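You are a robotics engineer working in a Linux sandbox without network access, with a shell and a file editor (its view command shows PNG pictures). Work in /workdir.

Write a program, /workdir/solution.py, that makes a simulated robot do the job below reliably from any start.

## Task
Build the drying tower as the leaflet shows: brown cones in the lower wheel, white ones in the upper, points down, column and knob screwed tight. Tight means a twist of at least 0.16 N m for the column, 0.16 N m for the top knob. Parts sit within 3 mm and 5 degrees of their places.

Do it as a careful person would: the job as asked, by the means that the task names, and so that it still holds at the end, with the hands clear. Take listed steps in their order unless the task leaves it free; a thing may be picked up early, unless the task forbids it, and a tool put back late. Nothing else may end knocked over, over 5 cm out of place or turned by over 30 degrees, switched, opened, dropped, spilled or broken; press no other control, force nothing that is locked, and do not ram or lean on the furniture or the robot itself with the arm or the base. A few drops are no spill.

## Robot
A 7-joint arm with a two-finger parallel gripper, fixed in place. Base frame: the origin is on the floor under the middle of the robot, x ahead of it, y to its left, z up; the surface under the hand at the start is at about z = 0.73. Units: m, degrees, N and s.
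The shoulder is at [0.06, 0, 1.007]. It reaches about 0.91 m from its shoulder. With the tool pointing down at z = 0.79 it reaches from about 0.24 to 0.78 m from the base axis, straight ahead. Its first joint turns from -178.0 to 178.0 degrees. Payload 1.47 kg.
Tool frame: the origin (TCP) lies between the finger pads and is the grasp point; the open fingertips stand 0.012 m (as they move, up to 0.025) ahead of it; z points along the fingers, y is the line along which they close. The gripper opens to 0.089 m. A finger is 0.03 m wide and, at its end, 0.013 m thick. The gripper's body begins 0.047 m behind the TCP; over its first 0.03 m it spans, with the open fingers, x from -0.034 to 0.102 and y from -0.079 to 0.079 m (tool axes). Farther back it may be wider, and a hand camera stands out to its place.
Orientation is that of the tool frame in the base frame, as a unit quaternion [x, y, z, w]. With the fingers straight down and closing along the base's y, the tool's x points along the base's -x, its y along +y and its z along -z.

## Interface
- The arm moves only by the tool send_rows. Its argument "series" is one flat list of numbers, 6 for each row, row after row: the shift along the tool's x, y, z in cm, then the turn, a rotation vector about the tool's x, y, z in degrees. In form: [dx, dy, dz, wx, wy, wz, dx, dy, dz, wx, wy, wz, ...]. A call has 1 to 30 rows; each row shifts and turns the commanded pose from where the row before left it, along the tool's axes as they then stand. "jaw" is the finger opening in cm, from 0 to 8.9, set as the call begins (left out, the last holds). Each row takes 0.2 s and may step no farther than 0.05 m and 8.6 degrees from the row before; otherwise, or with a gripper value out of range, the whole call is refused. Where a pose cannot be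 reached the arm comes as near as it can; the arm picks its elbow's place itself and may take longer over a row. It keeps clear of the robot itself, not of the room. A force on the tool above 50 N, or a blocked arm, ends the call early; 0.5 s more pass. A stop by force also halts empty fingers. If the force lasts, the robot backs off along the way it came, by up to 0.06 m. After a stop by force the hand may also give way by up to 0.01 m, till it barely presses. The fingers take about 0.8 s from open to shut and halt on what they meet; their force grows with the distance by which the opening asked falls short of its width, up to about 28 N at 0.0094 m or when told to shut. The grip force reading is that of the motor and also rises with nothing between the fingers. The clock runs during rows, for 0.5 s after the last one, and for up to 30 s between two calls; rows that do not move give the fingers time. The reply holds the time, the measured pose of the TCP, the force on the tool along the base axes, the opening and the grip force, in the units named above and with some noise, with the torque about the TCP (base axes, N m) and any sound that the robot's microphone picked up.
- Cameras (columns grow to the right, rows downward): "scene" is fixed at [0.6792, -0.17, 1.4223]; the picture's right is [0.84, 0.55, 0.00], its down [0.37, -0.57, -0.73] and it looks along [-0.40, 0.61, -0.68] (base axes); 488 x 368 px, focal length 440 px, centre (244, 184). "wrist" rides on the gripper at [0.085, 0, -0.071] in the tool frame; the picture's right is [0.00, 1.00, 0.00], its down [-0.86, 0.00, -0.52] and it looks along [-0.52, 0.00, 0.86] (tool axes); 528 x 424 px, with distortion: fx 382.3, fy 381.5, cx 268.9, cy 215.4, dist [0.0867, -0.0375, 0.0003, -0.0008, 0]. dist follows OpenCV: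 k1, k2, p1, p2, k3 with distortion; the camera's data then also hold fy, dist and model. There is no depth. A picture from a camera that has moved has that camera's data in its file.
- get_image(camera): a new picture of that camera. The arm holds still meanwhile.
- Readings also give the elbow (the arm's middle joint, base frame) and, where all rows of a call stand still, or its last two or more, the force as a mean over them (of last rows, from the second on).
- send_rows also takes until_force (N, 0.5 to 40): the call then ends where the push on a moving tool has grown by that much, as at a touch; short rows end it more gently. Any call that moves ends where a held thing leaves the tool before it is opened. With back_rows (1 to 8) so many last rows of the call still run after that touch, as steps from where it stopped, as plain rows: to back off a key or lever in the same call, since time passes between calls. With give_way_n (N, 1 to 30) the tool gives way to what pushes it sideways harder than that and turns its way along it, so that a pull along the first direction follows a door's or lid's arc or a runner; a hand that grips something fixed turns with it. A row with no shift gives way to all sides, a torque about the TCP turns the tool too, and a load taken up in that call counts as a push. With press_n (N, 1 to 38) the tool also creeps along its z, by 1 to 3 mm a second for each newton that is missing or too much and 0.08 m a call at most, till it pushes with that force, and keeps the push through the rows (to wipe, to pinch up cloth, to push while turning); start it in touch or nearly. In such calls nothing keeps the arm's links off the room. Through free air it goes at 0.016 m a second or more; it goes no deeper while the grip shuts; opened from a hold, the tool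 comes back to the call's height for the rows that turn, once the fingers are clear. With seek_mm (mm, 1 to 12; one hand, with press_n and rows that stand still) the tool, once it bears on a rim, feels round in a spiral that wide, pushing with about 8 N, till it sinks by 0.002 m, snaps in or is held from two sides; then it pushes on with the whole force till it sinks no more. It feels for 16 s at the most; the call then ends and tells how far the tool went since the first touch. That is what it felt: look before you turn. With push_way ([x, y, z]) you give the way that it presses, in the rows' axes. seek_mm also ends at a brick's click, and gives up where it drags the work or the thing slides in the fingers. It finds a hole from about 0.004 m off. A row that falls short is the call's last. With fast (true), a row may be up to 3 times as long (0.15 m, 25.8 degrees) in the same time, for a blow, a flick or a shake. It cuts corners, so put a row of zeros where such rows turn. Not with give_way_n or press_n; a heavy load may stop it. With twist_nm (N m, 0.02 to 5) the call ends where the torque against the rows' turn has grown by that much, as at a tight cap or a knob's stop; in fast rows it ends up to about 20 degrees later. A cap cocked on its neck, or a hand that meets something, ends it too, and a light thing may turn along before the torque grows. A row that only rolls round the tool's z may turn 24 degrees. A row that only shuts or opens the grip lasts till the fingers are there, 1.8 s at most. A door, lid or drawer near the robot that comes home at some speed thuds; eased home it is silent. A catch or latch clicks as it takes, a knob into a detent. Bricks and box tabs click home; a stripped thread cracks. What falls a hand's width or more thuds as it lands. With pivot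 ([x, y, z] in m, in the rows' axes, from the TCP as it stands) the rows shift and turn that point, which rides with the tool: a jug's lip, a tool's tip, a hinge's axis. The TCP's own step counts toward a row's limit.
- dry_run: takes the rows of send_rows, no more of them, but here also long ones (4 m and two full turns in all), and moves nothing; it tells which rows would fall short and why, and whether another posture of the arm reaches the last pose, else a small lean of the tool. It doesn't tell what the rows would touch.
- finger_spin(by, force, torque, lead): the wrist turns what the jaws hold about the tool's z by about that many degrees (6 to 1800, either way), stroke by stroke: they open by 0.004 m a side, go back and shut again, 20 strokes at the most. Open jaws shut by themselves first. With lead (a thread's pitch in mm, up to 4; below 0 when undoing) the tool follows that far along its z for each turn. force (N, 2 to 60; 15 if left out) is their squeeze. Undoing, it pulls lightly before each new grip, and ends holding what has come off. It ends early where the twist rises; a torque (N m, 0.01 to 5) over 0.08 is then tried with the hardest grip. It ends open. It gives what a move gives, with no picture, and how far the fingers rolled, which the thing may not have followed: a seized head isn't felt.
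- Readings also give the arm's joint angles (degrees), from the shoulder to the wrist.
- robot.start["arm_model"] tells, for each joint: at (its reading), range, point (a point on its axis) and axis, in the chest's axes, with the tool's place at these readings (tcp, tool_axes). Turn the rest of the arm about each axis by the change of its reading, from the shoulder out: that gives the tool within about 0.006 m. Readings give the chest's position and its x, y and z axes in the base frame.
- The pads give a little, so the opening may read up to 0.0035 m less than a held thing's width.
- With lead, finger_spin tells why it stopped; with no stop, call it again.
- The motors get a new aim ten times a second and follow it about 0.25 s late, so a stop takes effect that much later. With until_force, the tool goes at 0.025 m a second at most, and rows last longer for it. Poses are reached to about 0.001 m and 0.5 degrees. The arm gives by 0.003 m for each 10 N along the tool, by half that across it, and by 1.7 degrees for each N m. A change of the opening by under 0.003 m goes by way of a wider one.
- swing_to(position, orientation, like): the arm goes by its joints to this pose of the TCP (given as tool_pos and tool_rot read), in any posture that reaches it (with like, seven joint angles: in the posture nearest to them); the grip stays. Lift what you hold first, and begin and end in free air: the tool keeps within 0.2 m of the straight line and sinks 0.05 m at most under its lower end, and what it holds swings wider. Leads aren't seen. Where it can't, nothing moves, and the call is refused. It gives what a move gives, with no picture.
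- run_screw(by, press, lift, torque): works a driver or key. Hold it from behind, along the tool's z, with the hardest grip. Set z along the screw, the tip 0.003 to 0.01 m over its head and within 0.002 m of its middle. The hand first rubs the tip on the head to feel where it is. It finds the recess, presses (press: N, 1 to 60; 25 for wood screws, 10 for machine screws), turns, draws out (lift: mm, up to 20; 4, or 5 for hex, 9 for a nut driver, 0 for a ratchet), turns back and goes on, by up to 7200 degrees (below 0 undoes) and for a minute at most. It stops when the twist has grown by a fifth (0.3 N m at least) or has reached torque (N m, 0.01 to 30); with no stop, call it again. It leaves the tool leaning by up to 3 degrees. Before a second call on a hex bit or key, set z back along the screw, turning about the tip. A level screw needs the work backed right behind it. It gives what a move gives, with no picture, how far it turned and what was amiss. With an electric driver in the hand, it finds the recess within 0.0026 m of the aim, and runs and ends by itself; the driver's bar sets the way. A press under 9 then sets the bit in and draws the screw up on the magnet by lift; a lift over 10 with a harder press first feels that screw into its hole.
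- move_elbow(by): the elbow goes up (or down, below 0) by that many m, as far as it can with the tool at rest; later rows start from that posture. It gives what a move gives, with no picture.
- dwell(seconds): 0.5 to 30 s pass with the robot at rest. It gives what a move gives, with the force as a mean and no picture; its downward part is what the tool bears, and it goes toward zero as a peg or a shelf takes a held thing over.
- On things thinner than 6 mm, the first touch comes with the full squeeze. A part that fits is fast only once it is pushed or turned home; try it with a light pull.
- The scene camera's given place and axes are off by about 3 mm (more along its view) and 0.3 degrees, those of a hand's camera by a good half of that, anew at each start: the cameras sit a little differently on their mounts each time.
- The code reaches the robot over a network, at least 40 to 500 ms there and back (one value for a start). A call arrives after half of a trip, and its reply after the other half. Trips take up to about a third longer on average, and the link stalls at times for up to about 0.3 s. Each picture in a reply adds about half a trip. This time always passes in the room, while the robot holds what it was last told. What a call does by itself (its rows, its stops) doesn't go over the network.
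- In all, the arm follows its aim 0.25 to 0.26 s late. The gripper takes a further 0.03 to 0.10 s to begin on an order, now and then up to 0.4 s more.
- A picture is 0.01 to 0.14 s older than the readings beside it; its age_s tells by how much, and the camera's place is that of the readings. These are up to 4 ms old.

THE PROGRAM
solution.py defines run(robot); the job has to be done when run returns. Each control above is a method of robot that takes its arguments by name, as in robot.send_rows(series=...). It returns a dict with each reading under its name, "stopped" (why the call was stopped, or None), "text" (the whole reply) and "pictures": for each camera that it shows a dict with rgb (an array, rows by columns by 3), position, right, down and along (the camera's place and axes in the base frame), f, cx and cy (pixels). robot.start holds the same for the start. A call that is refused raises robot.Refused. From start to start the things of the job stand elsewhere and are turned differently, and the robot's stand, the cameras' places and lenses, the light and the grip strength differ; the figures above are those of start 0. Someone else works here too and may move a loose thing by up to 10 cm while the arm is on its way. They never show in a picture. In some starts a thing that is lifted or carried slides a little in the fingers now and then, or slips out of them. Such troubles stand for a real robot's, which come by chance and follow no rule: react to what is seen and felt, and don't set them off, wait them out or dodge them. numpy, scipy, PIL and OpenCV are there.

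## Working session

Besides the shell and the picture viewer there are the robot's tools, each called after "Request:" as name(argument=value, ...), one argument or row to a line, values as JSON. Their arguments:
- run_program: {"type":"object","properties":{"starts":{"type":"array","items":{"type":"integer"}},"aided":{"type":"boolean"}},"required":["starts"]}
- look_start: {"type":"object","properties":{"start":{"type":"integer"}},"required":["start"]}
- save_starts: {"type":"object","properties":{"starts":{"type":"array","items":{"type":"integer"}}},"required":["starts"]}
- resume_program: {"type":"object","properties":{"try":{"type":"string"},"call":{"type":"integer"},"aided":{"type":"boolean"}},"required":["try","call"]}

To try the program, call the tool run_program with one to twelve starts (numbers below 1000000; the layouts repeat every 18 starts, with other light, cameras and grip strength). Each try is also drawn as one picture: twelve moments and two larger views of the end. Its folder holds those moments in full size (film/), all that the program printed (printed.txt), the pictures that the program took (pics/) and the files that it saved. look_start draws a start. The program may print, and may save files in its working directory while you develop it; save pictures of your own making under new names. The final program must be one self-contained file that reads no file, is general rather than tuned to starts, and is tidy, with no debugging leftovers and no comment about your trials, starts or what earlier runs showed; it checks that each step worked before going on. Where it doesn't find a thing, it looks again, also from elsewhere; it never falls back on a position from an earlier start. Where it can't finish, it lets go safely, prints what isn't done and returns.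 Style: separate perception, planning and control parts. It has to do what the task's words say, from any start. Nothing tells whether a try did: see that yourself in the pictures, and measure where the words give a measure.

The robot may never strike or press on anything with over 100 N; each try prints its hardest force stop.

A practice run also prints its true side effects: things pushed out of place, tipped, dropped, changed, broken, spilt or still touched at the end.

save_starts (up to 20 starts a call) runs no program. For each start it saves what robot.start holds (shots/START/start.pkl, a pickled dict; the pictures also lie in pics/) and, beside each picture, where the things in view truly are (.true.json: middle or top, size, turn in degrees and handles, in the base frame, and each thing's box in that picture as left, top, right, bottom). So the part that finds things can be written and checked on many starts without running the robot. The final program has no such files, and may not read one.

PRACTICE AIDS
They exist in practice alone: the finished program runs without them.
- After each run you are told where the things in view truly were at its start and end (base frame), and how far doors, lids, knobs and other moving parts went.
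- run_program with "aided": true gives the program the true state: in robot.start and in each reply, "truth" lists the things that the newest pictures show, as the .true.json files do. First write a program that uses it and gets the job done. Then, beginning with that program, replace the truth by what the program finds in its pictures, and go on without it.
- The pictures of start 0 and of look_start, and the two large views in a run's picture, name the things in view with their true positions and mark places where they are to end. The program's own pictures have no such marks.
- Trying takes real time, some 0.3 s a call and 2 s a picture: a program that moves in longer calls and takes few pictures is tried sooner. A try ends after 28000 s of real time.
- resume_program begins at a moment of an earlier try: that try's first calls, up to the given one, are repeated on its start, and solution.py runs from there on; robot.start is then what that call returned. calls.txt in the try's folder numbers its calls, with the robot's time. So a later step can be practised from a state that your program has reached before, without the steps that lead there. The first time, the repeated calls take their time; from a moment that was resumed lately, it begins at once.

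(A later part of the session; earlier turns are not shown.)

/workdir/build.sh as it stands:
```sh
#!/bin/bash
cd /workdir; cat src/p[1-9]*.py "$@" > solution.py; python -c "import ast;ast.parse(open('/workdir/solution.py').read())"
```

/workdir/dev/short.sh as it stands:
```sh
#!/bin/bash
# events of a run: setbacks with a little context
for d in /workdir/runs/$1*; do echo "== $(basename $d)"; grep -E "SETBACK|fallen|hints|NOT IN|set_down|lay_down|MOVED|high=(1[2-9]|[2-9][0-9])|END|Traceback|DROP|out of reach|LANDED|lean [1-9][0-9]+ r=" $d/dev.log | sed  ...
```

```bash
cd /workdir && cat src/p6_job.py
```

```text
# ======================================================================================
# The job
# ======================================================================================

class Builder:
    """Mounts the parts in the leaflet's order, and checks each step before the next."""

    SURVEYS = [(0.52, (-14, 14, 42, -42)), (0.36, (-35, 0, 35)), (0.62, (0, 30, 60, -30, -60))]
    SURE = 0.3
    PATIENCE = 4
    HOVER = 0.015       # how far a part stays over its seat's entry until it is lowered by feel

    def __init__(self, robot):
        self.arm, self.scene = Arm(robot), Scene()
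        self.held, self.lost_at, self.failed = None, None, []
        camera = robot.start["pictures"]["scene"]
        eye, along = np.array(camera["position"]), np.array(camera["along"])
        self.middle = azimuth(eye + along * (TABLE - eye[2]) / along[2])

    @property
    def planner(self):
        return Planner(self.scene.bodies, self.scene.surroundings, self.failed)

    @property
    def carried(self):
        return Body(self.held.shape, self.arm.tool * self.held.pose)

    def height_over(self, seat):
        return self.carried.position[2] - seat.pose.position[2]

    @contextlib.contextmanager
    def trying(self, aim):
        """Takes note of the aim if what is done with it fails."""
        try:
            yield
        except Setback:
            self.failed.append(aim)
            raise

    def travel(self, goal, opening=None):
        """Goes up, across and down to the goal. An empty hand takes this opening on the way.

        The arm swings its elbow out and down rather than roll its forearm, so such a roll is made in stages.
        """
        if not self.held:
            self.unwind()
        up, across, down = self.planner.route(self.arm.aim, goal, max(opening or 0.0, self.arm.opening), self.held)
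        if up[-1].position[2] > self.arm.commanded.position[2] + 0.0005:
            self.arm.move(*up)
        self.arm.settle()
        for _, stage in itertools.groupby(across, key=lambda aim: round(aim.posture.joints[4] / 30)):
            self.arm.move(*stage, **({"jaw": opening * 100} if opening else {}))
            self.arm.settle()
        if np.linalg.norm(down[-1].position - self.arm.commanded.position) > 0.0005:
            self.arm.move(*down)

    def rise(self, height):
        here = self.arm.aim
        if here.position[2] < height:
            self.arm.move(*(aim.pulled_in() for aim in here.line_to(here.raised(height - here.position[2]), 0.035)))

    def unwind(self):
        """Brings a contorted arm back to its plain posture, high over the table."""
        if self.arm.contorted:
            with contextlib.suppress(Setback):
                self.rise(1.14)
            self.arm.swing(Aim(at_height(SHOULDER, 1.14) + 0.45 * heading(azimuth(self.arm.tool.position))))

    # ---- Finding things

    def survey(self, reach, turns, views):
        """Adds views from above, but keeps to where the table has been seen, for walls stand beyond it."""
        self.rise(1.12)
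        self.arm.grip(0.089)
        for turn in turns:
            if len(views) < 2 or table_reaches(views, self.middle + turn * 1.1):
                with contextlib.suppress(Refusal):
                    self.arm.swing(Aim(at_height(SHOULDER, 1.2) + reach * heading(self.middle + turn), 0.0, 31.0))
                    views.append(self.arm.look())
        if not views:
            raise Setback("the table cannot be looked at")

    def inspect(self, place):
        """Looks at a place from four sides. Returns the views."""
        tops = [body.point(body.shape.height)[2] for body in self.scene.bodies
                if level_distance(body.position, place) < 0.15]
        height = max([0.84, place[2] + 0.06, *tops]) + 0.05
        rolls, views = (-135.0, -45.0, 45.0, 135.0), []
        for roll in rolls[::1 if self.arm.aim.roll < 0 else -1]:
            aim = Aim(at_height(place, height), roll)
            aim = aim.shifted((0.6 * (height - place[2]) - 0.06) * heading(aim.side))
            self.travel(self.planner.in_the_clear(aim, 0.089), 0.089)
            views.append(self.arm.look())
        return views

    def calibrate(self, surveyed):
        """Measures the hand camera's mount and the foot's place, by looking at the foot from four sides."""
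        views = self.inspect(self.scene.tower.position + 0.04 * UP)
        wheels = [(body, surveyed) for body in self.scene.loose if body.shape is WHEEL]
        mount = calibrate([(self.scene.tower.disc, views + surveyed), *wheels])
        for view in views + surveyed:
            view.remount(mount)
        foot, share = locate(views, self.scene.tower.disc)
        if share < 0.45 or not mount.any():
            raise Setback("the foot is not where it was")
        self.arm.mount, self.scene.tower = mount, Tower(foot.position)
        self.scene.survey(surveyed, untouched=True)

    def look_for(self, body):
        """Looks closely for a part near where it is guessed to be, however it lies. Tells whether it was found.

        A doubtful find, or one off to the side, is looked at once more.
        """
        for _ in range(2):
            place = body.middle
            body, sure = find_fallen(self.inspect(place), self.scene.tint, body, self.scene.bodies)
            if sure < 0.3 or not self.scene.surroundings.admits(body):
                return False
            if sure > 0.5 and level_distance(body.middle, place) < 0.05:
                break
        return sure > (0.36 if body.shape is COLUMN and body.pose.lean < 4 else 0.45) and self.scene.add(body)

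    def hunt(self, shape, views, tried):
        """Looks for a missing part where the views hint at it, and where it was lost."""
        centres = [at_height(SHOULDER, TABLE) + 0.52 * heading(self.middle + turn) for turn in (-35, 0, 35)]
        guesses = hints(views, self.scene, shape, centres if tried or self.lost_at is None else [self.lost_at])
        guesses[1:1] = [] if self.lost_at is None else [Body(shape, Pose(at_height(self.lost_at, TABLE)))]
        for guess in guesses:
            if all(level_distance(guess.middle, place) > 0.05 for place in tried):
                tried.append(guess.middle)
                if self.look_for(guess):
                    return True
        return False

    def take_stock(self):
        """Finds the tower and the loose parts, from more and more places while something is missing."""
        views, tried, untouched = [], collections.defaultdict(list), not self.arm.mount.any()
        for reach, turns in self.SURVEYS:
            self.survey(reach, turns, views)
            found = self.scene.survey(views, untouched)
            for shape in [] if untouched else self.scene.missing:
                if self.hunt(shape, views, tried[shape]):
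                    self.scene.surroundings = Surroundings(self.scene.surroundings.table, self.scene.bodies)
            if found and not self.scene.missing:
                break
        if not self.scene.tower:
            raise Setback("the tower's foot was not found")
        if untouched:
            self.calibrate(views)

    # ---- Handling a part

    def confirm(self, body, extent):
        """Looks at a loose part and corrects its pose. Returns its place.

        Seen at a flat angle, it is only corrected across the line of sight.
        """
        view = self.arm.look()
        seen, share = locate([view], body, besides(self.scene.bodies, body), extent)
        if share < self.SURE:
            raise Setback(f"the {body.shape.name} is not where it was")
        ray = unit(body.middle - view.eye)
        unsure = at_height(ray, 0.0) * (ray @ (seen.position - body.position)) * (ray[2] > -0.68)
        body.pose = seen.pose.shifted(-unsure)
        return body.position

    def close_on(self, body, grasp):
        """Goes down to the body, with the grasp following it as the looks correct its pose, and grips it."""
        aim, offset = grasp.aim, grasp.aim.position - body.middle
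        steady, expected = self.scene.stands_ready(body), body.position
        first = self.confirm(body, 0.8)
        aim = aim.shifted(body.middle + offset - aim.position)
        self.arm.move(aim.backed(0.07))
        if self.arm.feel(aim.position - self.arm.commanded.position, 4):
            if np.linalg.norm(aim.position - self.arm.tool.position) > 0.004:
                raise Setback(f"the fingers met something on their way to the {body.shape.name}")
            self.arm.move(self.arm.aim.raised(0.0015))
        place = self.confirm(body, 0.4)
        if steady:
            place = np.median([expected, first, place], axis=0)
        elif np.linalg.norm(place - first) < 0.003:
            place = (first + place) / 2
        if np.linalg.norm(place - first) > 0.003:
            self.arm.feel(place - first, 4)
        body.pose = replace(body.pose, position=place)
        pose = self.arm.tool.inverse() * body.pose
        self.arm.grip(max(grasp.width - HANDLES[body.shape].squeeze, 0.0))
        if not max(grasp.width - 0.0045, self.arm.jaw + 0.001) < self.arm.opening < grasp.width + 0.0032:
            raise Setback(f"the fingers did not close on the {body.shape.name}")
        self.held, self.arm.width = Body(body.shape, Pose(pose.position * [1, 0, 1], pose.rotation)), self.arm.opening

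    def take(self, body, grasp):
        """Grips a body. If that fails, the hand backs out and the body counts as missing."""
        handle = HANDLES[body.shape]
        with self.trying(grasp.aim):
            self.travel(grasp.aim.backed(handle.standoff).pulled_in(), handle.wide)
            start = self.arm.aim
            try:
                self.close_on(body, grasp)
            except Setback:
                self.arm.grip(handle.wide)
                self.arm.move(start)
                raise
            finally:
                self.lost_at = body.middle
                self.scene.remove(body)

    def pick(self, body, grasp):
        """Takes a body and lifts it free."""
        self.take(body, grasp)
        if body.pose.lean < 4 and level_distance(body.position, self.scene.tower.position) > 0.07:
            self.arm.move(self.arm.aim.shifted(grasp.way_out))
        elif self.arm.feel(grasp.way_out, 7, gentle=0.0):
            self.arm.move(grasp.aim)
            self.release()
            self.failed.append(grasp.aim)
            raise Setback(f"the {body.shape.name} is caught")

    def check_hold(self):
        """Looks how the part sits in the fingers now. Returns the view."""
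        view = self.arm.look()
        self.held = held_pose(view, self.held, self.scene.bodies)
        return view

    def lower(self, seat, side, lean, force):
        """Lowers the held part onto the seat until it bears. Returns by how much it stands too high."""
        self.arm.move(placing(self.held, seat.pose, side, lean).raised(seat.entry + self.HOVER))
        self.arm.feel(-(seat.entry + self.HOVER + 0.007) * UP, force, gentle=0.012)
        return self.height_over(seat)

    def release(self):
        self.lost_at = self.carried.middle
        handle, self.held = HANDLES[self.held.shape], None
        self.arm.grip(handle.wide)
        self.arm.move(self.arm.aim.backed(0.045).pulled_in())

    def set_down(self, seats):
        """Puts the held part down on one of the seats, as a loose part."""
        _, aim, seat = self.planner.best_placing(self.held, seats, self.arm.aim.roll)
        if aim is None:
            raise Setback(f"there is no place to put the {self.held.shape.name} down")
        lean = seat.pose.lean * np.sign(seat.pose.axis @ heading(aim.side))
        with self.trying(aim):
            for _ in range(3):
                self.travel(aim.raised(seat.entry + self.HOVER))
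                self.check_hold()
                if self.lower(seat, aim.side, lean, 2.5) < 0.008:
                    break
                self.arm.move(aim.raised(seat.entry + self.HOVER))
            else:
                raise Setback(f"the {self.held.shape.name} cannot be put down")
        body = Body(self.held.shape, Pose(seat.pose.position, self.carried.pose.rotation))
        self.release()
        if seat.pose.lean < 4:
            self.scene.add(settled(body))
        elif not self.look_for(body):
            raise Setback(f"the {body.shape.name} has rolled away")

    def lay_down(self):
        """Lowers the held part onto bare table, however low it may hang in the fingers, and lets go."""
        self.unwind()
        hanging = self.carried.pose.shifted(-0.6 * self.held.shape.height * UP)
        self.held = Body(self.held.shape, self.arm.tool.inverse() * hanging)
        spots = self.planner.free_spots(0.08, self.arm.tool.position) or [self.arm.tool.position]
        self.travel(Aim(at_height(spots[0], TABLE + 0.17), float(np.clip(self.arm.aim.roll, -90, 90))))
        self.arm.feel(-0.15 * UP, 2.5, gentle=0.0)
        self.release()
        self.lost_at = spots[0]

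    def free_hand(self):
        """Puts down what the hand holds: on a stand if the hold is firm and allows that, or else as it comes."""
        if self.arm.width:
            with contextlib.suppress(Setback):
                self.set_down(self.planner.stands(self.held.shape, self.scene.slots, self.lost_at))
        if self.held:
            self.lost_at = self.arm.tool.position
            if self.arm.holds_something():
                self.lay_down()
            self.held = None

    def push(self, push):
        """Slides a part that cannot be gripped into the open, and finds it there."""
        start = push.aim.backed(Push.STANDOFF).pulled_in()
        self.travel(start, Push.OPENING)
        self.arm.move(push.aim.backed(0.06))
        self.scene.remove(push.body)
        self.lost_at = push.body.middle
        if self.arm.feel(0.06 * push.aim.pose.axis, 4) or self.arm.feel(push.shift, 5, gentle=0.0):
            self.failed.append(push.aim)
        moved = at_height(self.arm.tool.position - push.aim.position, 0.0)
        self.arm.move(self.arm.aim.shifted(-0.1 * moved), push.aim.backed(0.03), start)
        if not self.look_for(Body(push.body.shape, push.body.pose.shifted(0.85 * moved))):
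            raise Setback(f"the {push.body.shape.name} has rolled away")

    def scoop_up(self, body, scoop):
        """Gets a finger under the rim of an overturned wheel, tips the wheel up and grips it there."""
        with self.trying(scoop.aim):
            self.travel(scoop.aim.backed(Scoop.STANDOFF), Scoop.OPENING)
            start, self.lost_at = self.arm.aim, body.middle
            self.scene.remove(body)
            way_in = Scoop.STANDOFF * scoop.aim.pose.axis
            if self.arm.feel(way_in, 4, gentle=0.024) or self.arm.feel(0.006 * scoop.forward, 5):
                self.arm.move(start)
                raise Setback("the fingers met something on their way under the wheel")
            self.arm.feel(scoop.lift - 0.006 * scoop.forward, 7, gentle=0.0)
            self.arm.grip(0.0)
            if abs(self.arm.opening - DISC) > 0.005:
                self.ease_down(scoop)
                raise Setback("the fingers did not close on the wheel's rim")

    def ease_down(self, scoop):
        """Opens the fingers, lowers a wheel's rim on the lower one and draws that out."""
        self.held, self.lost_at = None, scoop.place
        self.arm.grip(Scoop.OPENING)
        self.arm.feel(scoop.aim.position - self.arm.commanded.position, 5, gentle=0.0)
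        self.arm.move(self.arm.aim.backed(0.02), self.arm.aim.backed(Scoop.STANDOFF))

    def flip(self, flip):
        """Turns a fallen wheel back onto its underside, and finds it there."""
        (self.scoop_up if isinstance(flip.up, Scoop) else self.pick)(flip.body, flip.up)
        self.held, self.arm.width = flip.held, None
        with self.trying(flip.down.aim):
            self.travel(flip.down.aim.shifted(flip.down.lift).raised(0.03))
            self.arm.feel(-0.04 * UP, 2.5)
            self.ease_down(flip.down)
        if not self.look_for(Body(WHEEL, Pose(flip.down.place))):
            raise Setback("the wheel has rolled away")

    def fetch(self, step):
        """Takes a part for this step in a grasp that can mount it, after moving parts about if need be."""
        for _ in range(10):
            move = Strategy(self.scene, self.planner, self.arm.aim.roll).next_move()
            if move is None:
                break
            if isinstance(move, Push):
                self.push(move)
            elif isinstance(move, Flip):
                self.flip(move)
            elif move.seats:
                self.pick(move.body, move.grasp)
                self.set_down(move.seats)
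            else:
                if step.shape is WHEEL and self.scene.tower.cones:
                    self.check_cones()
                (self.take if is_engaged(move.body, self.scene.tower) else self.pick)(move.body, move.grasp)
                return
        known = [body for body in self.scene.loose if body.shape is step.shape]
        for body in known:
            if not self.scene.stands_ready(body):
                self.lost_at = body.middle
                self.scene.remove(body)
        raise Setback(f"the {step.shape.name} " + ("cannot be gripped where it is" if known else "was not found"))

    # ---- Mounting a part

    def check_tower(self, views):
        """Corrects the tower's place and the turn of its top wheel, if the views show them well.

        Tells whether it may still be there: it is, or a held wheel hides it.
        """
        tower, share = follow_tower(views, self.scene.tower, self.scene.loose + ([self.carried] if self.held else []))
        if share > 0.45:
            hidden = self.held and self.held.shape is WHEEL
            self.scene.tower = replace(tower, yaws=self.scene.tower.yaws) if hidden else tower
        return not 0 < share < self.SURE

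    def confirm_tower(self):
        """Looks at the held part and the tower under it. A tower that has gone is sought from higher up."""
        if not self.check_tower([self.check_hold()]):
            self.rise(1.1)
            table = TableMap([self.arm.look()], self.scene.tint)
            self.scene.tower = find_tower(table, self.scene.tower) or self.scene.tower
            raise Setback("the tower is not where it was")

    def insert_cone(self, step, seat, side):
        """Lowers the held cone into its hole, and taps round for it after a miss. Tells whether it went in."""
        for offset in [np.zeros(3), *circle(0.0022, 0.0, 3)]:
            high = self.lower(replace(seat, pose=seat.pose.shifted(offset)), side, 0.0, 2.5)
            if abs(high - step.entry) > 0.004:
                return -0.005 < high < step.rest
            self.arm.move(self.arm.aim.raised(0.005))
        return False

    def put_on_stud(self, step, seat, side):
        """Lowers the held part onto its stud, and feels round for it after a miss. Tells whether it went on.

        A wheel that catches on its way down is first pushed on, for the search would drag the tower along.
        """
        self.lower(seat, side, 0.0, 4)
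        for _ in range(2):
            if step.rest < self.height_over(seat) < step.entry - 0.005:
                self.arm.feel(-(self.height_over(seat) + 0.005) * UP, 5)
            if step.rest < self.height_over(seat) < step.entry + 0.006 and self.arm.seek(0.005) and step.torque:
                return True
        return -0.005 < self.height_over(seat) < step.rest + 0.0006

    def screw(self, step):
        """Turns the held part down its thread until it is tight, and lets go."""
        self.lost_at, self.held = self.carried.middle, None
        for _ in range(5):
            tight, gone = self.arm.spin(1800, step.torque)
            self.arm.grip(HANDLES[step.shape].wide)
            self.arm.move(Aim(at_height(self.scene.tower.position, self.arm.tool.position[2])))
            self.arm.settle()
            if tight or gone:
                break
        self.arm.move(self.arm.aim.raised(0.07))
        if not tight:
            raise Setback(f"the {step.shape.name} did not come tight")

    def choose_seat(self, step):
        """The best hole for the held part, its seat, and the aim that puts the part there."""
        seats = tower_seats(self.scene.tower, self.scene.loose)
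        _, aim, seat = self.planner.best_placing(self.held, seats.values(), self.arm.aim.roll)
        if aim is None:
            raise Setback(f"the {step.shape.name} cannot reach its place")
        return next(hole for hole in seats if seats[hole] is seat), seat, aim

    def bring(self, step):
        """Brings the held part to the tower and into its hole or onto its stud. Returns the hole.

        If the wheel below has turned since it was last seen, the seat is chosen anew.
        """
        hole, seat, aim = self.choose_seat(step)
        with self.trying(aim):
            for _ in range(3):
                self.travel(aim.raised(step.entry + self.HOVER))
                self.confirm_tower()
                expected, seat = seat, tower_seat(self.scene.tower, hole)
                if level_distance(seat.pose.position, expected.pose.position) > 0.008:
                    hole, seat, aim = self.choose_seat(step)
                    continue
                aim = min(placings(self.held, seat), key=lambda other: abs(wrap(other.side - aim.side)))
                if (self.insert_cone if step.shape in CONES else self.put_on_stud)(step, seat, aim.side):
                    return hole
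                self.arm.move(self.arm.aim.raised(step.entry + self.HOVER - self.height_over(seat)))
            raise Setback(f"the {step.shape.name} does not go into its place")

    def mount(self, step):
        """Fits the held part to the tower, and checks that it sits there."""
        hole = None if is_engaged(self.carried, self.scene.tower) else self.bring(step)
        before = tower = self.scene.tower
        if step.shape is WHEEL:
            tower = tower.turned(tower.done > 0, self.carried.pose.yaw)
        if step.torque:
            self.screw(step)
        else:
            self.release()
        self.scene.tower = replace(tower, holes=(*tower.holes, hole))
        if not self.sits([self.arm.look()]) and not self.sits(self.inspect(self.scene.tower.bodies[-1].middle)):
            self.scene.tower = before
            raise Setback(f"the {step.shape.name} does not sit in its place")

    def sits(self, views):
        """Whether the views show the part mounted last in its place."""
        self.check_tower(views)
        return in_place(views, self.scene.tower.bodies[-1], self.scene.bodies)

    def check_cones(self):
        """Looks from four sides whether the cones of the uppermost wheel are all still in their places."""
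        views = self.inspect(self.scene.tower.disc.middle)
        self.check_tower(views)
        gone = [cone for cone in self.scene.tower.cones if not in_place(views, cone, self.scene.bodies)]
        if gone:
            self.lost_at, self.scene.tower = gone[0].middle, self.scene.tower.without(*gone)
            raise Setback(f"a {gone[0].shape.name} is out of its place")

    # ---- The whole job

    def recover(self):
        """Frees the hand and finds everything anew."""
        self.free_hand()
        self.unwind()
        self.take_stock()

    def build(self):
        """Works through the leaflet. Returns the last setback if the job had to be given up."""
        setbacks, setback, unsure = collections.Counter(), None, True
        while max(setbacks.values(), default=0) < self.PATIENCE:
            try:
                if unsure:
                    self.recover()
                unsure = False
                if self.scene.tower.done == len(STEPS):
                    return self.check_cones()
                step = STEPS[self.scene.tower.done]
                self.fetch(step)
                self.mount(step)
            except Setback as error:
                setback, unsure = error, True
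                setbacks[self.scene.tower and self.scene.tower.done, str(error)] += 1
        return setback

    def withdraw(self):
        """Lets go of what is still held, as low as possible, and takes the hand clear."""
        with contextlib.suppress(Setback):
            self.free_hand()
        with contextlib.suppress(Setback):
            if self.held:
                self.arm.feel((TABLE - self.arm.tool.position[2]) * UP, 3)
                self.release()
        with contextlib.suppress(Setback):
            self.rise(1.05)


def run(robot):
    builder = Builder(robot)
    setback = builder.build()
    builder.withdraw()
    if setback:
        left = STEPS[builder.scene.tower.done if builder.scene.tower else 0:]
        print(f"Not finished, because {setback}. Not mounted: {', '.join(s.shape.name for s in left) or 'nothing'}.")
    else:
        print("The drying tower is built.")
```

```bash
cd /workdir && cat src/p4_plan.py
```

```text
# ======================================================================================
# Planning
# ======================================================================================

SHOULDER_HEIGHT, UPPER_ARM, FOREARM, ARM_LENGTH, ARM_RADIUS = 1.007, 0.2977, 0.3512, 0.637, 0.07


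class Posture:
    """The arm with its elbow up and its tool at a pose. Places are counted from the shoulder."""

    ORIGIN = at_height(SHOULDER, SHOULDER_HEIGHT)

    def __init__(self, tool):
        self.across, _, self.along = tool.rotation.as_matrix().T
        self.flange = tool.position - 0.247 * self.along - self.ORIGIN
        self.wrist = self.flange
        self.forearm = unit(heading(bearing(self.flange)) - 0.7 * UP)
        for _ in range(6):
            self.offset = unit(self.forearm - (self.forearm @ self.along) * self.along)
            before, self.wrist = self.wrist, self.flange - 0.076 * self.offset
            span, out = np.linalg.norm(self.wrist), heading(bearing(self.wrist))
            cosine = (span ** 2 + FOREARM ** 2 - UPPER_ARM ** 2) / (2 * span * FOREARM)
            slope = np.arcsin(self.wrist[2] / span) - np.arccos(min(cosine, 1.0))
            self.elbow = self.wrist - FOREARM * (np.cos(slope) * out + np.sin(slope) * UP)
            self.dip = 0.2225 - slope
            self.forearm = np.cos(self.dip) * out - np.sin(self.dip) * UP
            self.settled = np.linalg.norm(self.wrist - before) < 0.001
            if self.settled:
                break

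    def joints(self):
        turn = bearing(self.wrist)
        lean = np.degrees(np.arctan2(self.elbow @ heading(turn), self.elbow[2])) - 10.16
        inward = -np.sin(self.dip) * heading(turn) - np.cos(self.dip) * UP
        wrist = np.degrees([np.arctan2(self.along @ heading(turn + 90), self.along @ inward),
                            np.arccos(np.clip(self.along @ self.forearm, -1, 1)),
                            np.arctan2(np.cross(self.offset, self.across) @ self.along, self.offset @ self.across)])
        return [float(angle) for angle in (turn, lean, 0.0, 90 - lean + np.degrees(self.dip), *wrist)]

    @property
    def plain(self):
        """Whether the elbow is not folded up, the forearm not turned over and the wrist well bent."""
        fold = 165 if self.along[2] < -0.99 else 152     # with a leaning tool the true fold is less certain
        return self.settled and self.joints[3] < fold and abs(self.joints[4]) < 105 and self.joints[5] > 15

    @property
    def spine(self):
        """Points along the middle of the forearm and the wrist, in the base frame."""
        return self.ORIGIN + np.vstack([np.linspace(self.elbow, self.wrist, 11)[3:],
                                        np.linspace(self.wrist, self.flange, 4)[1:]])


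@dataclass(frozen=True)
class Aim:
    """A tool pose by its angles.

    The roll is the bearing of the camera's side, counted from straight outward.
    The pitch swings the fingers from straight down toward that side, the bank to the left of it.
    Without a bank, they close along a level line.
    """

    DOWN = Rotation.from_euler("x", 180, degrees=True)

    position: np.ndarray
    roll: float = 0.0
    pitch: float = 0.0
    bank: float = 0.0

    @staticmethod
    def of(pose):
        side, bank, nod = map(float, (pose.rotation * Aim.DOWN).as_euler("ZXY", degrees=True))
        return Aim(pose.position, wrap(side - azimuth(pose.position)), -nod, bank * (abs(bank) > 5))

    @staticmethod
    def facing(side, pitch, point, place, bank=0.0):
        """The aim with the camera toward this bearing that puts a point of the tool frame on a place."""
        position = place - Aim(place, side - azimuth(place), pitch, bank).pose.rotation.apply(point)
        return Aim(position, wrap(side - azimuth(position)), pitch, bank)

    @property
    def side(self):
        return azimuth(self.position) + self.roll

    def pose(self):
        turn = Rotation.from_euler("ZXY", [self.side, self.bank, -self.pitch], degrees=True)
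        return Pose(self.position, turn * self.DOWN)

    @property
    def angles(self):
        return np.array([self.roll, self.pitch, self.bank])

    def shifted(self, offset):
        """The same orientation in the room at another place."""
        position = self.position + offset
        return replace(self, position=position, roll=self.roll + wrap(azimuth(self.position) - azimuth(position)))

    def backed(self, distance):
        return self.shifted(-distance * self.pose.axis)

    def raised(self, height):
        return self.shifted(height * UP)

    def posture(self):
        return Posture(self.pose)

    @property
    def reachable(self):
        wrist = self.posture.wrist
        return (np.linalg.norm(wrist) <= ARM_LENGTH and np.hypot(*wrist[:2]) > 0.16 and reach_of(self.position) > 0.2
                and self.posture.plain and max(abs(self.roll), abs(self.posture.joints[6])) <= 160)

    def pulled_in(self):
        """The aim, pitched less and moved level toward the shoulder as far as the wrist and the arm's length demand."""
        aim = self
        while abs(aim.pitch) > 4 and not aim.posture.plain:
            aim = replace(aim, pitch=aim.pitch - 4 * np.sign(aim.pitch))
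        for _ in range(4):
            excess = np.linalg.norm(aim.posture.wrist) - ARM_LENGTH
            if excess > 0:
                aim = aim.shifted(-1.1 * excess * heading(bearing(aim.posture.wrist)))
        return aim

    def toward(self, other, share):
        return Aim(self.position + share * (other.position - self.position),
                   *map(float, self.angles + share * (other.angles - self.angles)))

    def line_to(self, other, step, turn=7.5):
        """Aims on the straight way to the other, no farther apart than the step and the turn."""
        length = np.linalg.norm(other.position - self.position)
        nearest = min(reach_of(self.position), reach_of(other.position))
        swept = np.abs(other.angles - self.angles) + [np.degrees(length / nearest), 0.0, 0.0]
        count = max(int(np.ceil(max(length / step, np.linalg.norm(swept) / turn))), 1)
        return [self.toward(other, (k + 1) / count) for k in range(count)]


@dataclass(frozen=True)
class Handle:
    """How a part is held, and from how far it is looked at before."""

    heights: tuple      # places on its axis where it may be gripped, the best first
    depth: float        # how far the fingertips reach past that place when it stands
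    wide: float         # opening on the way in and out
    squeeze: float      # by how much the opening that is asked for falls short of its width
    standoff: float


CONE_HANDLE = Handle((0.073, 0.06, 0.047, 0.032, 0.018), 0.008, 0.023, 0.0035, 0.09)
HANDLES = {WHEEL: Handle((0.034,), 0.007, 0.05, 0.032, 0.12),
           COLUMN: Handle((0.055, 0.04, 0.025), 0.008, 0.045, 0.024, 0.12),
           KNOB: Handle((0.013, 0.015, 0.008), 0.006, 0.048, 0.029, 0.12),
           BROWN: CONE_HANDLE,
           WHITE: CONE_HANDLE}


@dataclass(frozen=True)
class Seat:
    """A place for a part. The part meets it this much higher and slides down from there."""

    pose: Pose
    entry: float = 0.0
    keyed: bool = False     # whether a wheel's holes have to point as the pose says


@dataclass(frozen=True)
class Grasp:
    """Where the fingers take a part, how wide it is there, and the shift that frees it."""

    aim: Aim
    width: float
    way_out: np.ndarray


@dataclass(frozen=True)
class Push:
    """Where the nearly shut fingertips come down behind a part, and how they shift from there."""

    OPENING, LENGTH, STANDOFF = 0.006, 0.07, 0.09

    body: Body
    aim: Aim
    shift: np.ndarray


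@dataclass(frozen=True)
class Scoop:
    """A banked hand with its lower fingertip under the rim of a wheel that stands on its hub at this place."""

    BANK, OPENING, STANDOFF, BITE = 45.0, 0.06, 0.08, 0.011

    place: np.ndarray
    side: float
    bank: float

    @property
    def forward(self):
        return heading(self.side + np.copysign(90, self.bank))

    def aim(self):
        rim = at_height(self.place - (WHEEL.radius + 0.003) * self.forward, TABLE + WHEEL.height - DISC)
        pad = [0.0, np.copysign(self.OPENING / 2, self.bank), fingertip(self.OPENING) - self.BITE]
        return Aim.facing(self.side, 0.0, pad, rim, self.bank)

    @property
    def lift(self):
        """The shift that tips the wheel up until it lies along the finger."""
        return 0.034 * self.forward + 0.057 * UP


@dataclass(frozen=True)
class Flip:
    """A wheel is taken by its rim, turned like a page, and let down on its underside by a scoop in reverse.

    It is scooped up if it stands on its hub, and grasped from above if it stands on its edge.
    """

    DISC_PLACE = (fingertip(DISC) - Scoop.BITE + WHEEL.radius) * UP

    body: Body
    up: object
    down: Scoop

    @property
    def held(self):
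        """The wheel in the tool frame once its rim is gripped."""
        hub = np.array([0.0, -np.sign(self.down.bank), 0.0])
        return Body.along(WHEEL, self.DISC_PLACE + (WHEEL.height - DISC) / 2 * hub, hub)


def sides(pose, step=15):
    """Bearings of the camera's side that keep the pose's axis between the fingers, with its lean that way."""
    if not 4 < pose.lean < 176:
        return [(azimuth(pose.position) + roll, 180.0 * (pose.lean > 90)) for roll in range(-150, 151, step)]
    return [(bearing(pose.axis), pose.lean), (bearing(pose.axis) + 180, -pose.lean)]


def pad_point(pitch, depth, width):
    """The middle of the level line across the finger pad that lies this far over the pad's lowest corner."""
    sine, cosine = max(abs(np.sin(np.radians(pitch))), 1e-6), np.cos(np.radians(pitch))
    across = (np.clip((depth - 0.02 * cosine) / sine, 0, 0.03) + min(depth / sine, 0.03)) / 2
    return [np.sign(pitch) * (across - 0.015), 0.0, fingertip(width) - (depth - across * sine) / cosine]


def holds(body):
    """The ways to take a body: the cost of the pitch and of the place on the body, the aim and the width."""
    handle = HANDLES[body.shape]
    upright = body.pose.lean < 4
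    for rank, height in enumerate(handle.heights[:1] if upright else handle.heights):
        width = 2 * float(np.interp(height + 0.004 * (body.shape in CONES), *body.shape.profile.T))
        depth = handle.depth if abs(body.pose.axis[2]) > 0.8 else width / 2 - 0.0018
        for side, lean in sides(body.pose):
            in_line = [] if upright or abs(lean) > 40 else [-lean]
            for pitch in [*in_line, *range(-40, 81, 10)]:
                points = [] if body.shape is WHEEL and abs(pitch + lean) > 35 else [pad_point(pitch, depth, width)]
                if body.shape is KNOB and not upright and abs(pitch) > 25:
                    points += [[x, 0.0, fingertip(width) - 0.003] for x in (0.0, -0.002 * np.sign(pitch))]
                for point in points:
                    yield abs(pitch) / 15 + rank / 2, Aim.facing(side, pitch, point, body.point(height)), width


def rim_holds(wheel, hub):
    """The ways to take a wheel on its edge by the top of its rim, with its hub along the tool's y or against it."""
    side, bank = bearing(wheel.pose.axis) + 90 * hub, hub * (wheel.pose.lean - 90)
    for pitch in range(-45, 46, 15) if abs(bank) < 55 else ():
        aim = Aim.facing(side, pitch, Flip.DISC_PLACE, wheel.point(DISC / 2), bank * (abs(bank) > 6))
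        yield abs(pitch) / 15, aim, DISC


def placing(held, pose, side, lean=0.0):
    """The aim, with the camera toward this side, that brings a held body to a pose's place and lean."""
    slant = np.degrees(np.arctan2(held.pose.axis[0], -held.pose.axis[2]))
    return Aim.facing(side, wrap(slant - lean), held.position, pose.position)


def placings(held, seat):
    """The ways to bring a held body to a seat."""
    if not seat.keyed:
        return [placing(held, seat.pose, side, lean) for side, lean in sides(seat.pose, 10)]
    first = seat.pose.yaw - (placing(held, seat.pose, 0.0).pose * held.pose).yaw
    return [placing(held, seat.pose, first + k * HOLE_STEP) for k in range(5)]


@functools.lru_cache(maxsize=32)
def hand_skin(*openings):
    """Points on the faces of the hand's boxes, at each of these openings."""
    points = []
    for box in {box for opening in openings for box in hand_boxes(opening)}:
        grid = np.stack(np.meshgrid(*(np.linspace(a, b, int(abs(b - a) / 0.012) + 2) for a, b in box)), axis=-1)
        points.append(grid[np.isclose(grid[..., None], box).any(axis=(-1, -2))])
    return np.vstack(points)


class Planner:
    """Chooses grasps, placings and ways that keep the hand clear of what is on the table.

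    Aims like those that have failed before cost more, so that a new try goes another way.
    """

    MARGIN = 0.015
    UNDERSIDE = ARM_RADIUS * np.vstack([-UP, circle(0.5, -0.87, 6), circle(0.87, -0.5, 10)])

    def __init__(self, bodies, surroundings, failed=()):
        self.bodies, self.surroundings, self.table, self.failed = bodies, surroundings, surroundings.table, failed
        self.solid = np.vstack([np.empty((0, 3)), *(body.pose.apply(body.shape.skin) for body in bodies)])
        self.skyline = self.relief(self.solid, 0.004)

    def canopy(self):
        """The relief that ways through the air keep above."""
        return np.maximum(self.relief(self.solid, self.MARGIN), self.relief(self.surroundings.tall, 0.01)) + self.MARGIN

    def without(self, *bodies):
        return Planner([body for body in self.bodies if body not in bodies], self.surroundings, self.failed)

    def relief(self, points, margin):
        """A map of the highest point within the margin around each cell of the table."""
        heights = np.full(self.table.cells.shape[:2], TABLE, np.float32)
        np.maximum.at(heights, self.table.index(points), points[:, 2])
        return cv2.dilate(heights, disc_kernel(margin / self.table.CELL + 0.5))

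    def sunk(self, relief, aim, opening, held=None):
        """How far the forearm, the hand or what is between its fingers lies under a relief; below zero if over it."""
        opening = round(opening, 3)
        hand = ([hand_skin(opening), held.pose.apply(held.shape.skin)] if held
                else [hand_skin(opening, 0.55 * opening, 0.1 * opening)])
        arm = aim.posture.spine[:, None] + self.UNDERSIDE
        points = np.vstack([aim.pose.apply(np.vstack(hand)), *arm])
        return float((relief[self.table.index(points)] - points[:, 2]).max())

    @staticmethod
    def gaps(points, aim, opening):
        """Distance of the points from each piece of the hand and from the forearm."""
        boxes, spine = np.array(hand_boxes(opening))[..., None], aim.posture.spine
        local = aim.pose.rotation.as_matrix().T @ (points - aim.position).T
        near = (local[2] < 0.06) & (np.abs(local[0]) < 0.17) & (np.abs(local[1]) < 0.15)
< truncated lines 341-407 >
...wanted(cost, held):
                cost += self.risk(aim) + self.crowding(aim, handle.wide)
                if wanted(cost, held):
                    cost += self.passage(aim, -handle.standoff * aim.pose.axis, handle.wide) / 2
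                if wanted(cost, held):
                    extra, shift = rest.way_out(aim, width, held)
                    if wanted(cost + extra, held):
                        yield cost + extra, Grasp(aim, width, shift), held

    def best_grasp(self, body, seats, roll, straight=False):
        """The cheapest grasp from which the body can go to one of the seats, or None.

        A straight grasp has the body's axis along the tool's, as screwing needs it.
        """
        rest, best, onward = self.without(body), (np.inf, None), {}

        def kind(held):
            return tuple(np.round(np.append(held.position * 1500, held.pose.axis * 30)))

        def wanted(cost, held):
            return cost + onward.get(kind(held), 0.0) < best[0] and not (straight and held.pose.lean < 177)

        for cost, grasp, held in self.grasps(body, holds(body), roll, wanted):
            if kind(held) not in onward:
                onward[kind(held)] = rest.best_placing(held, seats, grasp.aim.roll)[0]
            if wanted(cost, held):
                best = (cost + onward[kind(held)], grasp)
        return best[1]

    def pushes(self, body):
        """The level pushes that a body on the table is free to follow, each with the room that it then has."""
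        solid, skin = self.without(body).solid, body.pose.apply(body.shape.skin) - at_height(body.middle, TABLE)
        for way in circle(1.0, 0.0, 24) if skin[:, 2].min() < 0.004 else []:
            gaps = [body.distance(solid - length * way).min() for length in np.linspace(0.01, Push.LENGTH, 7)]
            if min(gaps) > -0.001 and self.surroundings.room_at(body.middle + Push.LENGTH * way) > 0.05:
                rear = (skin[np.abs(skin @ np.cross(UP, way)) < 0.017] @ way).min()
                place = at_height(body.middle + (rear - 0.018) * way, TABLE + 0.006)
                for side, pitch in itertools.product(range(0, 360, 20), range(-45, 76, 15)):
                    aim = Aim.facing(side, pitch, pad_point(pitch, 0.004, Push.OPENING), place)
                    yield gaps[-1], Push(body, aim, Push.LENGTH * way)

    def best_push(self, body, roll):
        """The cheapest push that takes a body more into the open, or None."""
        rest, best = self.without(body), (np.inf, None)
        for room, push in self.pushes(body):
            aim = push.aim
            cost = self.twist(aim, roll) + abs(aim.pitch) / 30 - 100 * min(room, 0.06)
            if cost < best[0] and aim.reachable:
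                cost += self.risk(aim) + rest.crowding(aim, Push.OPENING)
                if cost < best[0] and self.crowding(aim, Push.OPENING) < np.inf:
                    cost += (self.passage(aim, -Push.STANDOFF * aim.pose.axis, Push.OPENING)
                             + rest.passage(aim, push.shift, Push.OPENING)) / 2
                    best = min(best, (cost, push), key=lambda option: option[0])
        return best[1]

    def best_scoop(self, places, bank, roll):
        """The cheapest scoop with this bank at any of the places, with its cost. The wheel slides a little ahead."""
        best = (np.inf, None)
        for scoop in (Scoop(place, side, bank) for place in places for side in range(0, 360, 20)):
            aim, ahead = scoop.aim, scoop.place + 0.02 * scoop.forward
            cost = self.twist(aim, roll) + self.risk(aim) + max(35 - aim.posture.joints[5], 0) / 8
            room = min(cdist(self.solid[:, :2], [ahead[:2]]).min(), self.surroundings.room_at(ahead) + 0.01)
            if cost < best[0] and room > WHEEL.radius and aim.reachable and aim.shifted(1.5 * scoop.lift).reachable:
                cost += self.crowding(aim, Scoop.OPENING) + sum(
                    self.passage(aim, shift, Scoop.OPENING) for shift in (scoop.lift, -Scoop.STANDOFF * aim.pose.axis))
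                best = min(best, (cost, scoop), key=lambda option: option[0])
        return best

    def best_flip(self, body, roll):
        """The cheapest flip of a wheel that stands on its hub or on its edge, or None."""
        rest, best = self.without(body), (np.inf, None)
        on_hub = body.pose.lean > 172 and body.position[2] < TABLE + WHEEL.height + 0.004
        for hub in (1, -1) if body.shape is WHEEL else ():
            ups = [rest.best_scoop([at_height(body.position, TABLE)], hub * Scoop.BANK, roll)] if on_hub else []
            ups += [(cost, grasp) for cost, grasp, _ in self.grasps(body, rim_holds(body, hub), roll)]
            cost, up = min(ups, key=lambda option: option[0], default=(np.inf, None))
            if up:
                extra, down = rest.best_scoop(rest.free_spots(0.09, body.middle), -hub * Scoop.BANK, up.aim.roll)
                best = min(best, (cost + extra, Flip(body, up, down)), key=lambda option: option[0])
        return best[1]

    def route(self, start, goal, opening, held=None):
        """A clear way as three legs: up, across and down. A part is carried low, and over bare table."""
        relief = self.canopy if held else self.canopy + self.MARGIN
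        vias = [[]]
        if level_distance(start.position, goal.position) > 0.05:
            vias += [[start.position + length * heading(angle)]
                     for length in (0.07, 0.14) for angle in range(0, 360, 30)]
        ways = [self.contour(start, goal, via, relief, opening, held)
                for via in vias if all(reach_of(place) > 0.28 for place in via)]
        clutter = cv2.blur((self.skyline > TABLE) + 3.0 * (self.surroundings.room == 0), (41, 41))

        def cost(way):
            places = np.array([(aim.pose * held.pose if held else aim).position for aim in (start, *way, goal)])
            exposure = 15 * (places[:, 2] - TABLE) + 8 * clutter[self.table.index(places)] * bool(held)
            return np.linalg.norm(np.diff(places, axis=0), axis=1) @ (1 + (exposure[1:] + exposure[:-1]) / 2)

        way = min(ways, key=cost)
        return [[aim.pulled_in() for aim in start.line_to(start.raised(way[0].position[2] - start.position[2]), 0.035)],
                way[:0:-2][::-1],
                [aim.pulled_in() for aim in goal.raised(way[-1].position[2] - goal.position[2]).line_to(goal, 0.035)]]

    def contour(self, start, goal, vias, relief, opening, held):
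        """Aims from over the start to over the goal that stay above the relief, with one rise and one fall."""
        corners = np.array([at_height(place, 0.0) for place in (start.position, *vias, goal.position)])
        marks = np.append(0, np.cumsum(np.linalg.norm(np.diff(corners, axis=0), axis=1) + 1e-6))
        turn = np.linalg.norm(goal.angles - start.angles)
        along = np.linspace(0, marks[-1], int(max(marks[-1] / 0.013, turn / 3.5)) + 2)
        places = np.column_stack([np.interp(along, marks, x) for x in corners.T])
        level = [replace(start.toward(goal, mark / marks[-1]), position=place) for mark, place in zip(along, places)]
        heights = np.full(len(level), min(start.position[2], goal.position[2]))
        heights[[0, -1]] = start.position[2], goal.position[2]
        for _ in range(2):
            way = [aim.raised(height).pulled_in() for aim, height in zip(level, heights)]
            heights += np.maximum([self.sunk(relief, aim, opening, held) for aim in way], 0)
            heights = np.minimum(np.maximum.accumulate(heights), np.maximum.accumulate(heights[::-1])[::-1])
            heights = (heights - 1.3 * np.abs(along - along[:, None])).max(axis=1)
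        return [aim.raised(height).pulled_in() for aim, height in zip(level, heights)]

    def in_the_clear(self, aim, opening):
        """An aim near this one that the arm reaches with room around the hand; rather aside than higher up."""
        shifts = np.vstack([np.zeros(3), *(circle(length, 0.0, 8) for length in (0.04, 0.08, 0.13))])
        options = [aim.shifted(shift).pulled_in() for shift in shifts]
        for _ in range(2):
            options = [option.raised(max(self.sunk(self.canopy, option, opening), 0)).pulled_in() for option in options]
        return min(options, key=lambda option: np.linalg.norm((option.position - aim.position) * [1, 1, 1.5])
                   + (not option.reachable))

    def free_spots(self, radius, near, count=6):
        """Bare places well within reach that have this much room around them, the nearest first."""
        spots = np.array([at_height(SHOULDER, TABLE) + reach * heading(azimuth(near) + turn)
                          for reach in np.arange(0.34, 0.65, 0.03) for turn in range(-90, 91, 4)])
        room = self.surroundings.room_at(spots)
        for body in self.bodies:
            room = np.minimum(room, body.distance(spots + 0.008 * UP))
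        merit = np.minimum(room - radius, 0.06) * 6 - np.linalg.norm(spots - near, axis=1)
        chosen = []
        for k in np.argsort(-merit):
            if room[k] > radius and all(level_distance(spots[k], spot) > 0.05 for spot in chosen):
                chosen.append(spots[k])
        return chosen[:count]

    def stands(self, shape, slots, near):
        """Seats off the tower where a part can stand: free slots for a cone, bare table for the others."""
        if shape in CONES:
            return [Seat(slot, BLOCK.height - BLOCK_SLOTS[0][2]) for slot in slots
                    if Body(shape, slot.shifted(0.03 * UP)).distance(self.solid).min() > 0.002]
        return [Seat(Pose(spot)) for spot in self.free_spots(shape.radius + 0.035, near)]

    def beds(self, shape, near):
        """Seats where a part lies across the arm's reach, from where it can be stood up."""
        spots = self.free_spots(0.07, at_height(SHOULDER, TABLE) + 0.48 * heading(azimuth(near)))
        return [Seat(Body.along(shape, spot + (shape.radius + 0.0015) * UP, heading(azimuth(spot) + turn)).pose)
                for spot in spots if shape is not WHEEL for turn in (-100, -60, 60, 100)]


def tower_seat(tower, hole):
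    """The seat of the tower's next part. A wheel's holes lie over those below, or one points outward."""
    step = STEPS[tower.done]
    if step.shape is WHEEL:
        tower = tower.turned(tower.done > 0, tower.yaws[0] if tower.done else azimuth(tower.position))
    return Seat(tower.place(tower.done, hole), step.entry, keyed=step.shape is WHEEL)


def tower_seats(tower, loose):
    """The seats for the tower's next part that no loose body covers, by their holes."""
    points = np.vstack([np.zeros(3), *(body.pose.apply(body.shape.skin) for body in loose)])
    seats = {hole: tower_seat(tower, hole) for hole in tower.open_holes()}
    return {hole: seat for hole, seat in seats.items()
            if Body(STEPS[tower.done].shape, seat.pose).distance(points).min() > 0}


def is_engaged(body, tower):
    """Whether a part that is to be screwed on next already sits on its stud."""
    step, offset = STEPS[tower.done], body.position - tower.place(tower.done).position
    centred = body.pose.lean < 4 and np.hypot(*offset[:2]) < 0.003
    return bool(step.torque) and centred and offset[2] < step.entry - 0.0015


@dataclass(frozen=True)
class Move:
    """A part to take, its grasp, and the seats off the tower where it may go; none if it is to be mounted."""

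    body: Body
    grasp: Grasp
    seats: tuple = ()


class Strategy:
    """Decides which part to move next for the leaflet's current step, and where to."""

    def __init__(self, scene, planner, roll):
        self.scene, self.planner, self.roll, self.step = scene, planner, roll, STEPS[scene.tower.done]

    def next_move(self):
        """A flip, or else a move, or else a push, or None.

        Fallen parts go first, while there is most room around them; of the others the farthest.
        """
        parts = sorted((body for body in self.scene.loose if body.shape is self.step.shape),
                       key=lambda body: -reach_of(body.position))
        groups = [[body for body in parts if self.scene.stands_ready(body) == ready] for ready in (False, True)]
        moves = (way(self.planner, body) for group in groups
                 for way in (self.to_tower, self.aside, self.room_for) for body in group)
        flips = (self.planner.best_flip(body, self.roll) for body in groups[0])
        pushes = (self.planner.best_push(body, self.roll) for body in groups[0])
        return next((move for move in itertools.chain(flips, moves, pushes) if move), None)

    def to_tower(self, planner, body):
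        """A move onto the tower. A fallen wheel has to be set aside first, so that the cones can be checked."""
        if body.shape is WHEEL and self.scene.tower.cones and not self.scene.stands_ready(body):
            return None
        seats = tower_seats(self.scene.tower, besides(self.scene.loose, body)).values()
        grasp = planner.best_grasp(body, seats, self.roll, straight=bool(self.step.torque))
        return grasp and Move(body, grasp)

    def aside(self, planner, body, wanted=None):
        """A move to a better place off the tower, out of the way of a wanted move."""
        for seats in (planner.stands(body.shape, self.scene.slots, body.middle), planner.beds(body.shape, body.middle)):
            seats = tuple(seat for seat in seats if not (wanted and self.hinders(Body(body.shape, seat.pose), wanted)))
            grasp = planner.best_grasp(body, seats, self.roll) if seats else None
            if grasp:
                return Move(body, grasp, seats)
        return None

    def hinders(self, other, move):
        alone, handle, aim = Planner([other], self.scene.surroundings), HANDLES[move.body.shape], move.grasp.aim
        held = Body(move.body.shape, aim.pose.inverse() * move.body.pose)
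        return np.isinf(alone.crowding(aim, handle.wide)
                        + alone.passage(aim, -handle.standoff * aim.pose.axis, handle.wide)
                        + alone.passage(aim, move.grasp.way_out, move.grasp.width, held))

    def room_for(self, planner, body):
        """A move of a neighbour that keeps the hand from a body."""
        movable = [other for other in self.scene.loose if other.shape is not BLOCK and other is not body]
        movable += self.scene.tower.cones if self.step.shape in CONES else []
        movable.sort(key=lambda other: body.distance(other.pose.apply(other.shape.skin)).min())
        for count in (1, 2, 4, 10):
            freed = planner.without(*movable[:count])
            wanted = self.to_tower(freed, body) or self.aside(freed, body)
            for other in movable[:count] if wanted else []:
                if self.hinders(other, wanted):
                    due = other.shape is self.step.shape and other in self.scene.loose
                    move = (due and self.to_tower(planner, other)) or self.aside(planner, other, wanted)
                    if move:
                        return move
        return None
```

```bash
cd /workdir && ./build.sh && wc -l solution.py && grep -n -E "open\(|truth|dev\.log|print\(" solution.py; python -m pyflakes solution.py 2>&1 | head; cp solution.py dev/candidate_048.py; cp -r src dev/src_048; dev/short.sh 047_start147 | tail -30
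```

```text
2512 solution.py
2510:        print(f"Not finished, because {setback}. Not mounted: {', '.join(s.shape.name for s in left) or 'nothing'}.")
2512:        print("The drying tower is built.")
python3.13: No module named pyflakes
== 047_start147
  DROP column(0.55@85 z87) lean 0 at row 4/11 tower 0.150
#63 !!! SETBACK deliberate drop
  hints cpu=61 column(0.55@85 z56) lean 0 column(0.44@80 z121) lean 0 column(0.59@45 z101) lean 0
  fallen column(0.55@85 z56) lean 0 share 0.53 err [-1.5 -0.1  0.3] lean 0.0/0
  NOT IN PLACE
  DROP knob(0.49@78 z172) lean 0 at row 8/12 tower 0.074
#299 !!! SETBACK deliberate drop
  hints cpu=180 knob(0.49@78 z15) lean 30
  fallen knob(0.49@78 z14) lean 18 share 0.54 err [-1.9 -0.3 -1.2] lean 17.9/147
#330 !!! SETBACK the knob cannot be gripped where it is
  hints cpu=219 knob(0.49@78 z18) lean 149
  fallen knob(0.49@78 z14) lean 22 share 0.55 err [-1.8  0.9 -0.8] lean 22.2/147
#360 !!! SETBACK the knob cannot be gripped where it is
  hints cpu=265 knob(0.49@78 z17) lean 91
  fallen knob(0.49@78 z14) lean 18 share 0.52 err [-1.8 -0.3 -1.1] lean 18.1/147
#390 !!! SETBACK the knob cannot be gripped where it is
  hints cpu=305 knob(0.49@78 z16) lean 91
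  fallen knob(0.49@78 z14) lean 17 share 0.54 err [-1.9 -0.2 -1.3] lean 16.9/147
#420 !!! SETBACK the knob cannot be gripped where it is
END #421 t=1159.6 done=8 cpu=337
```

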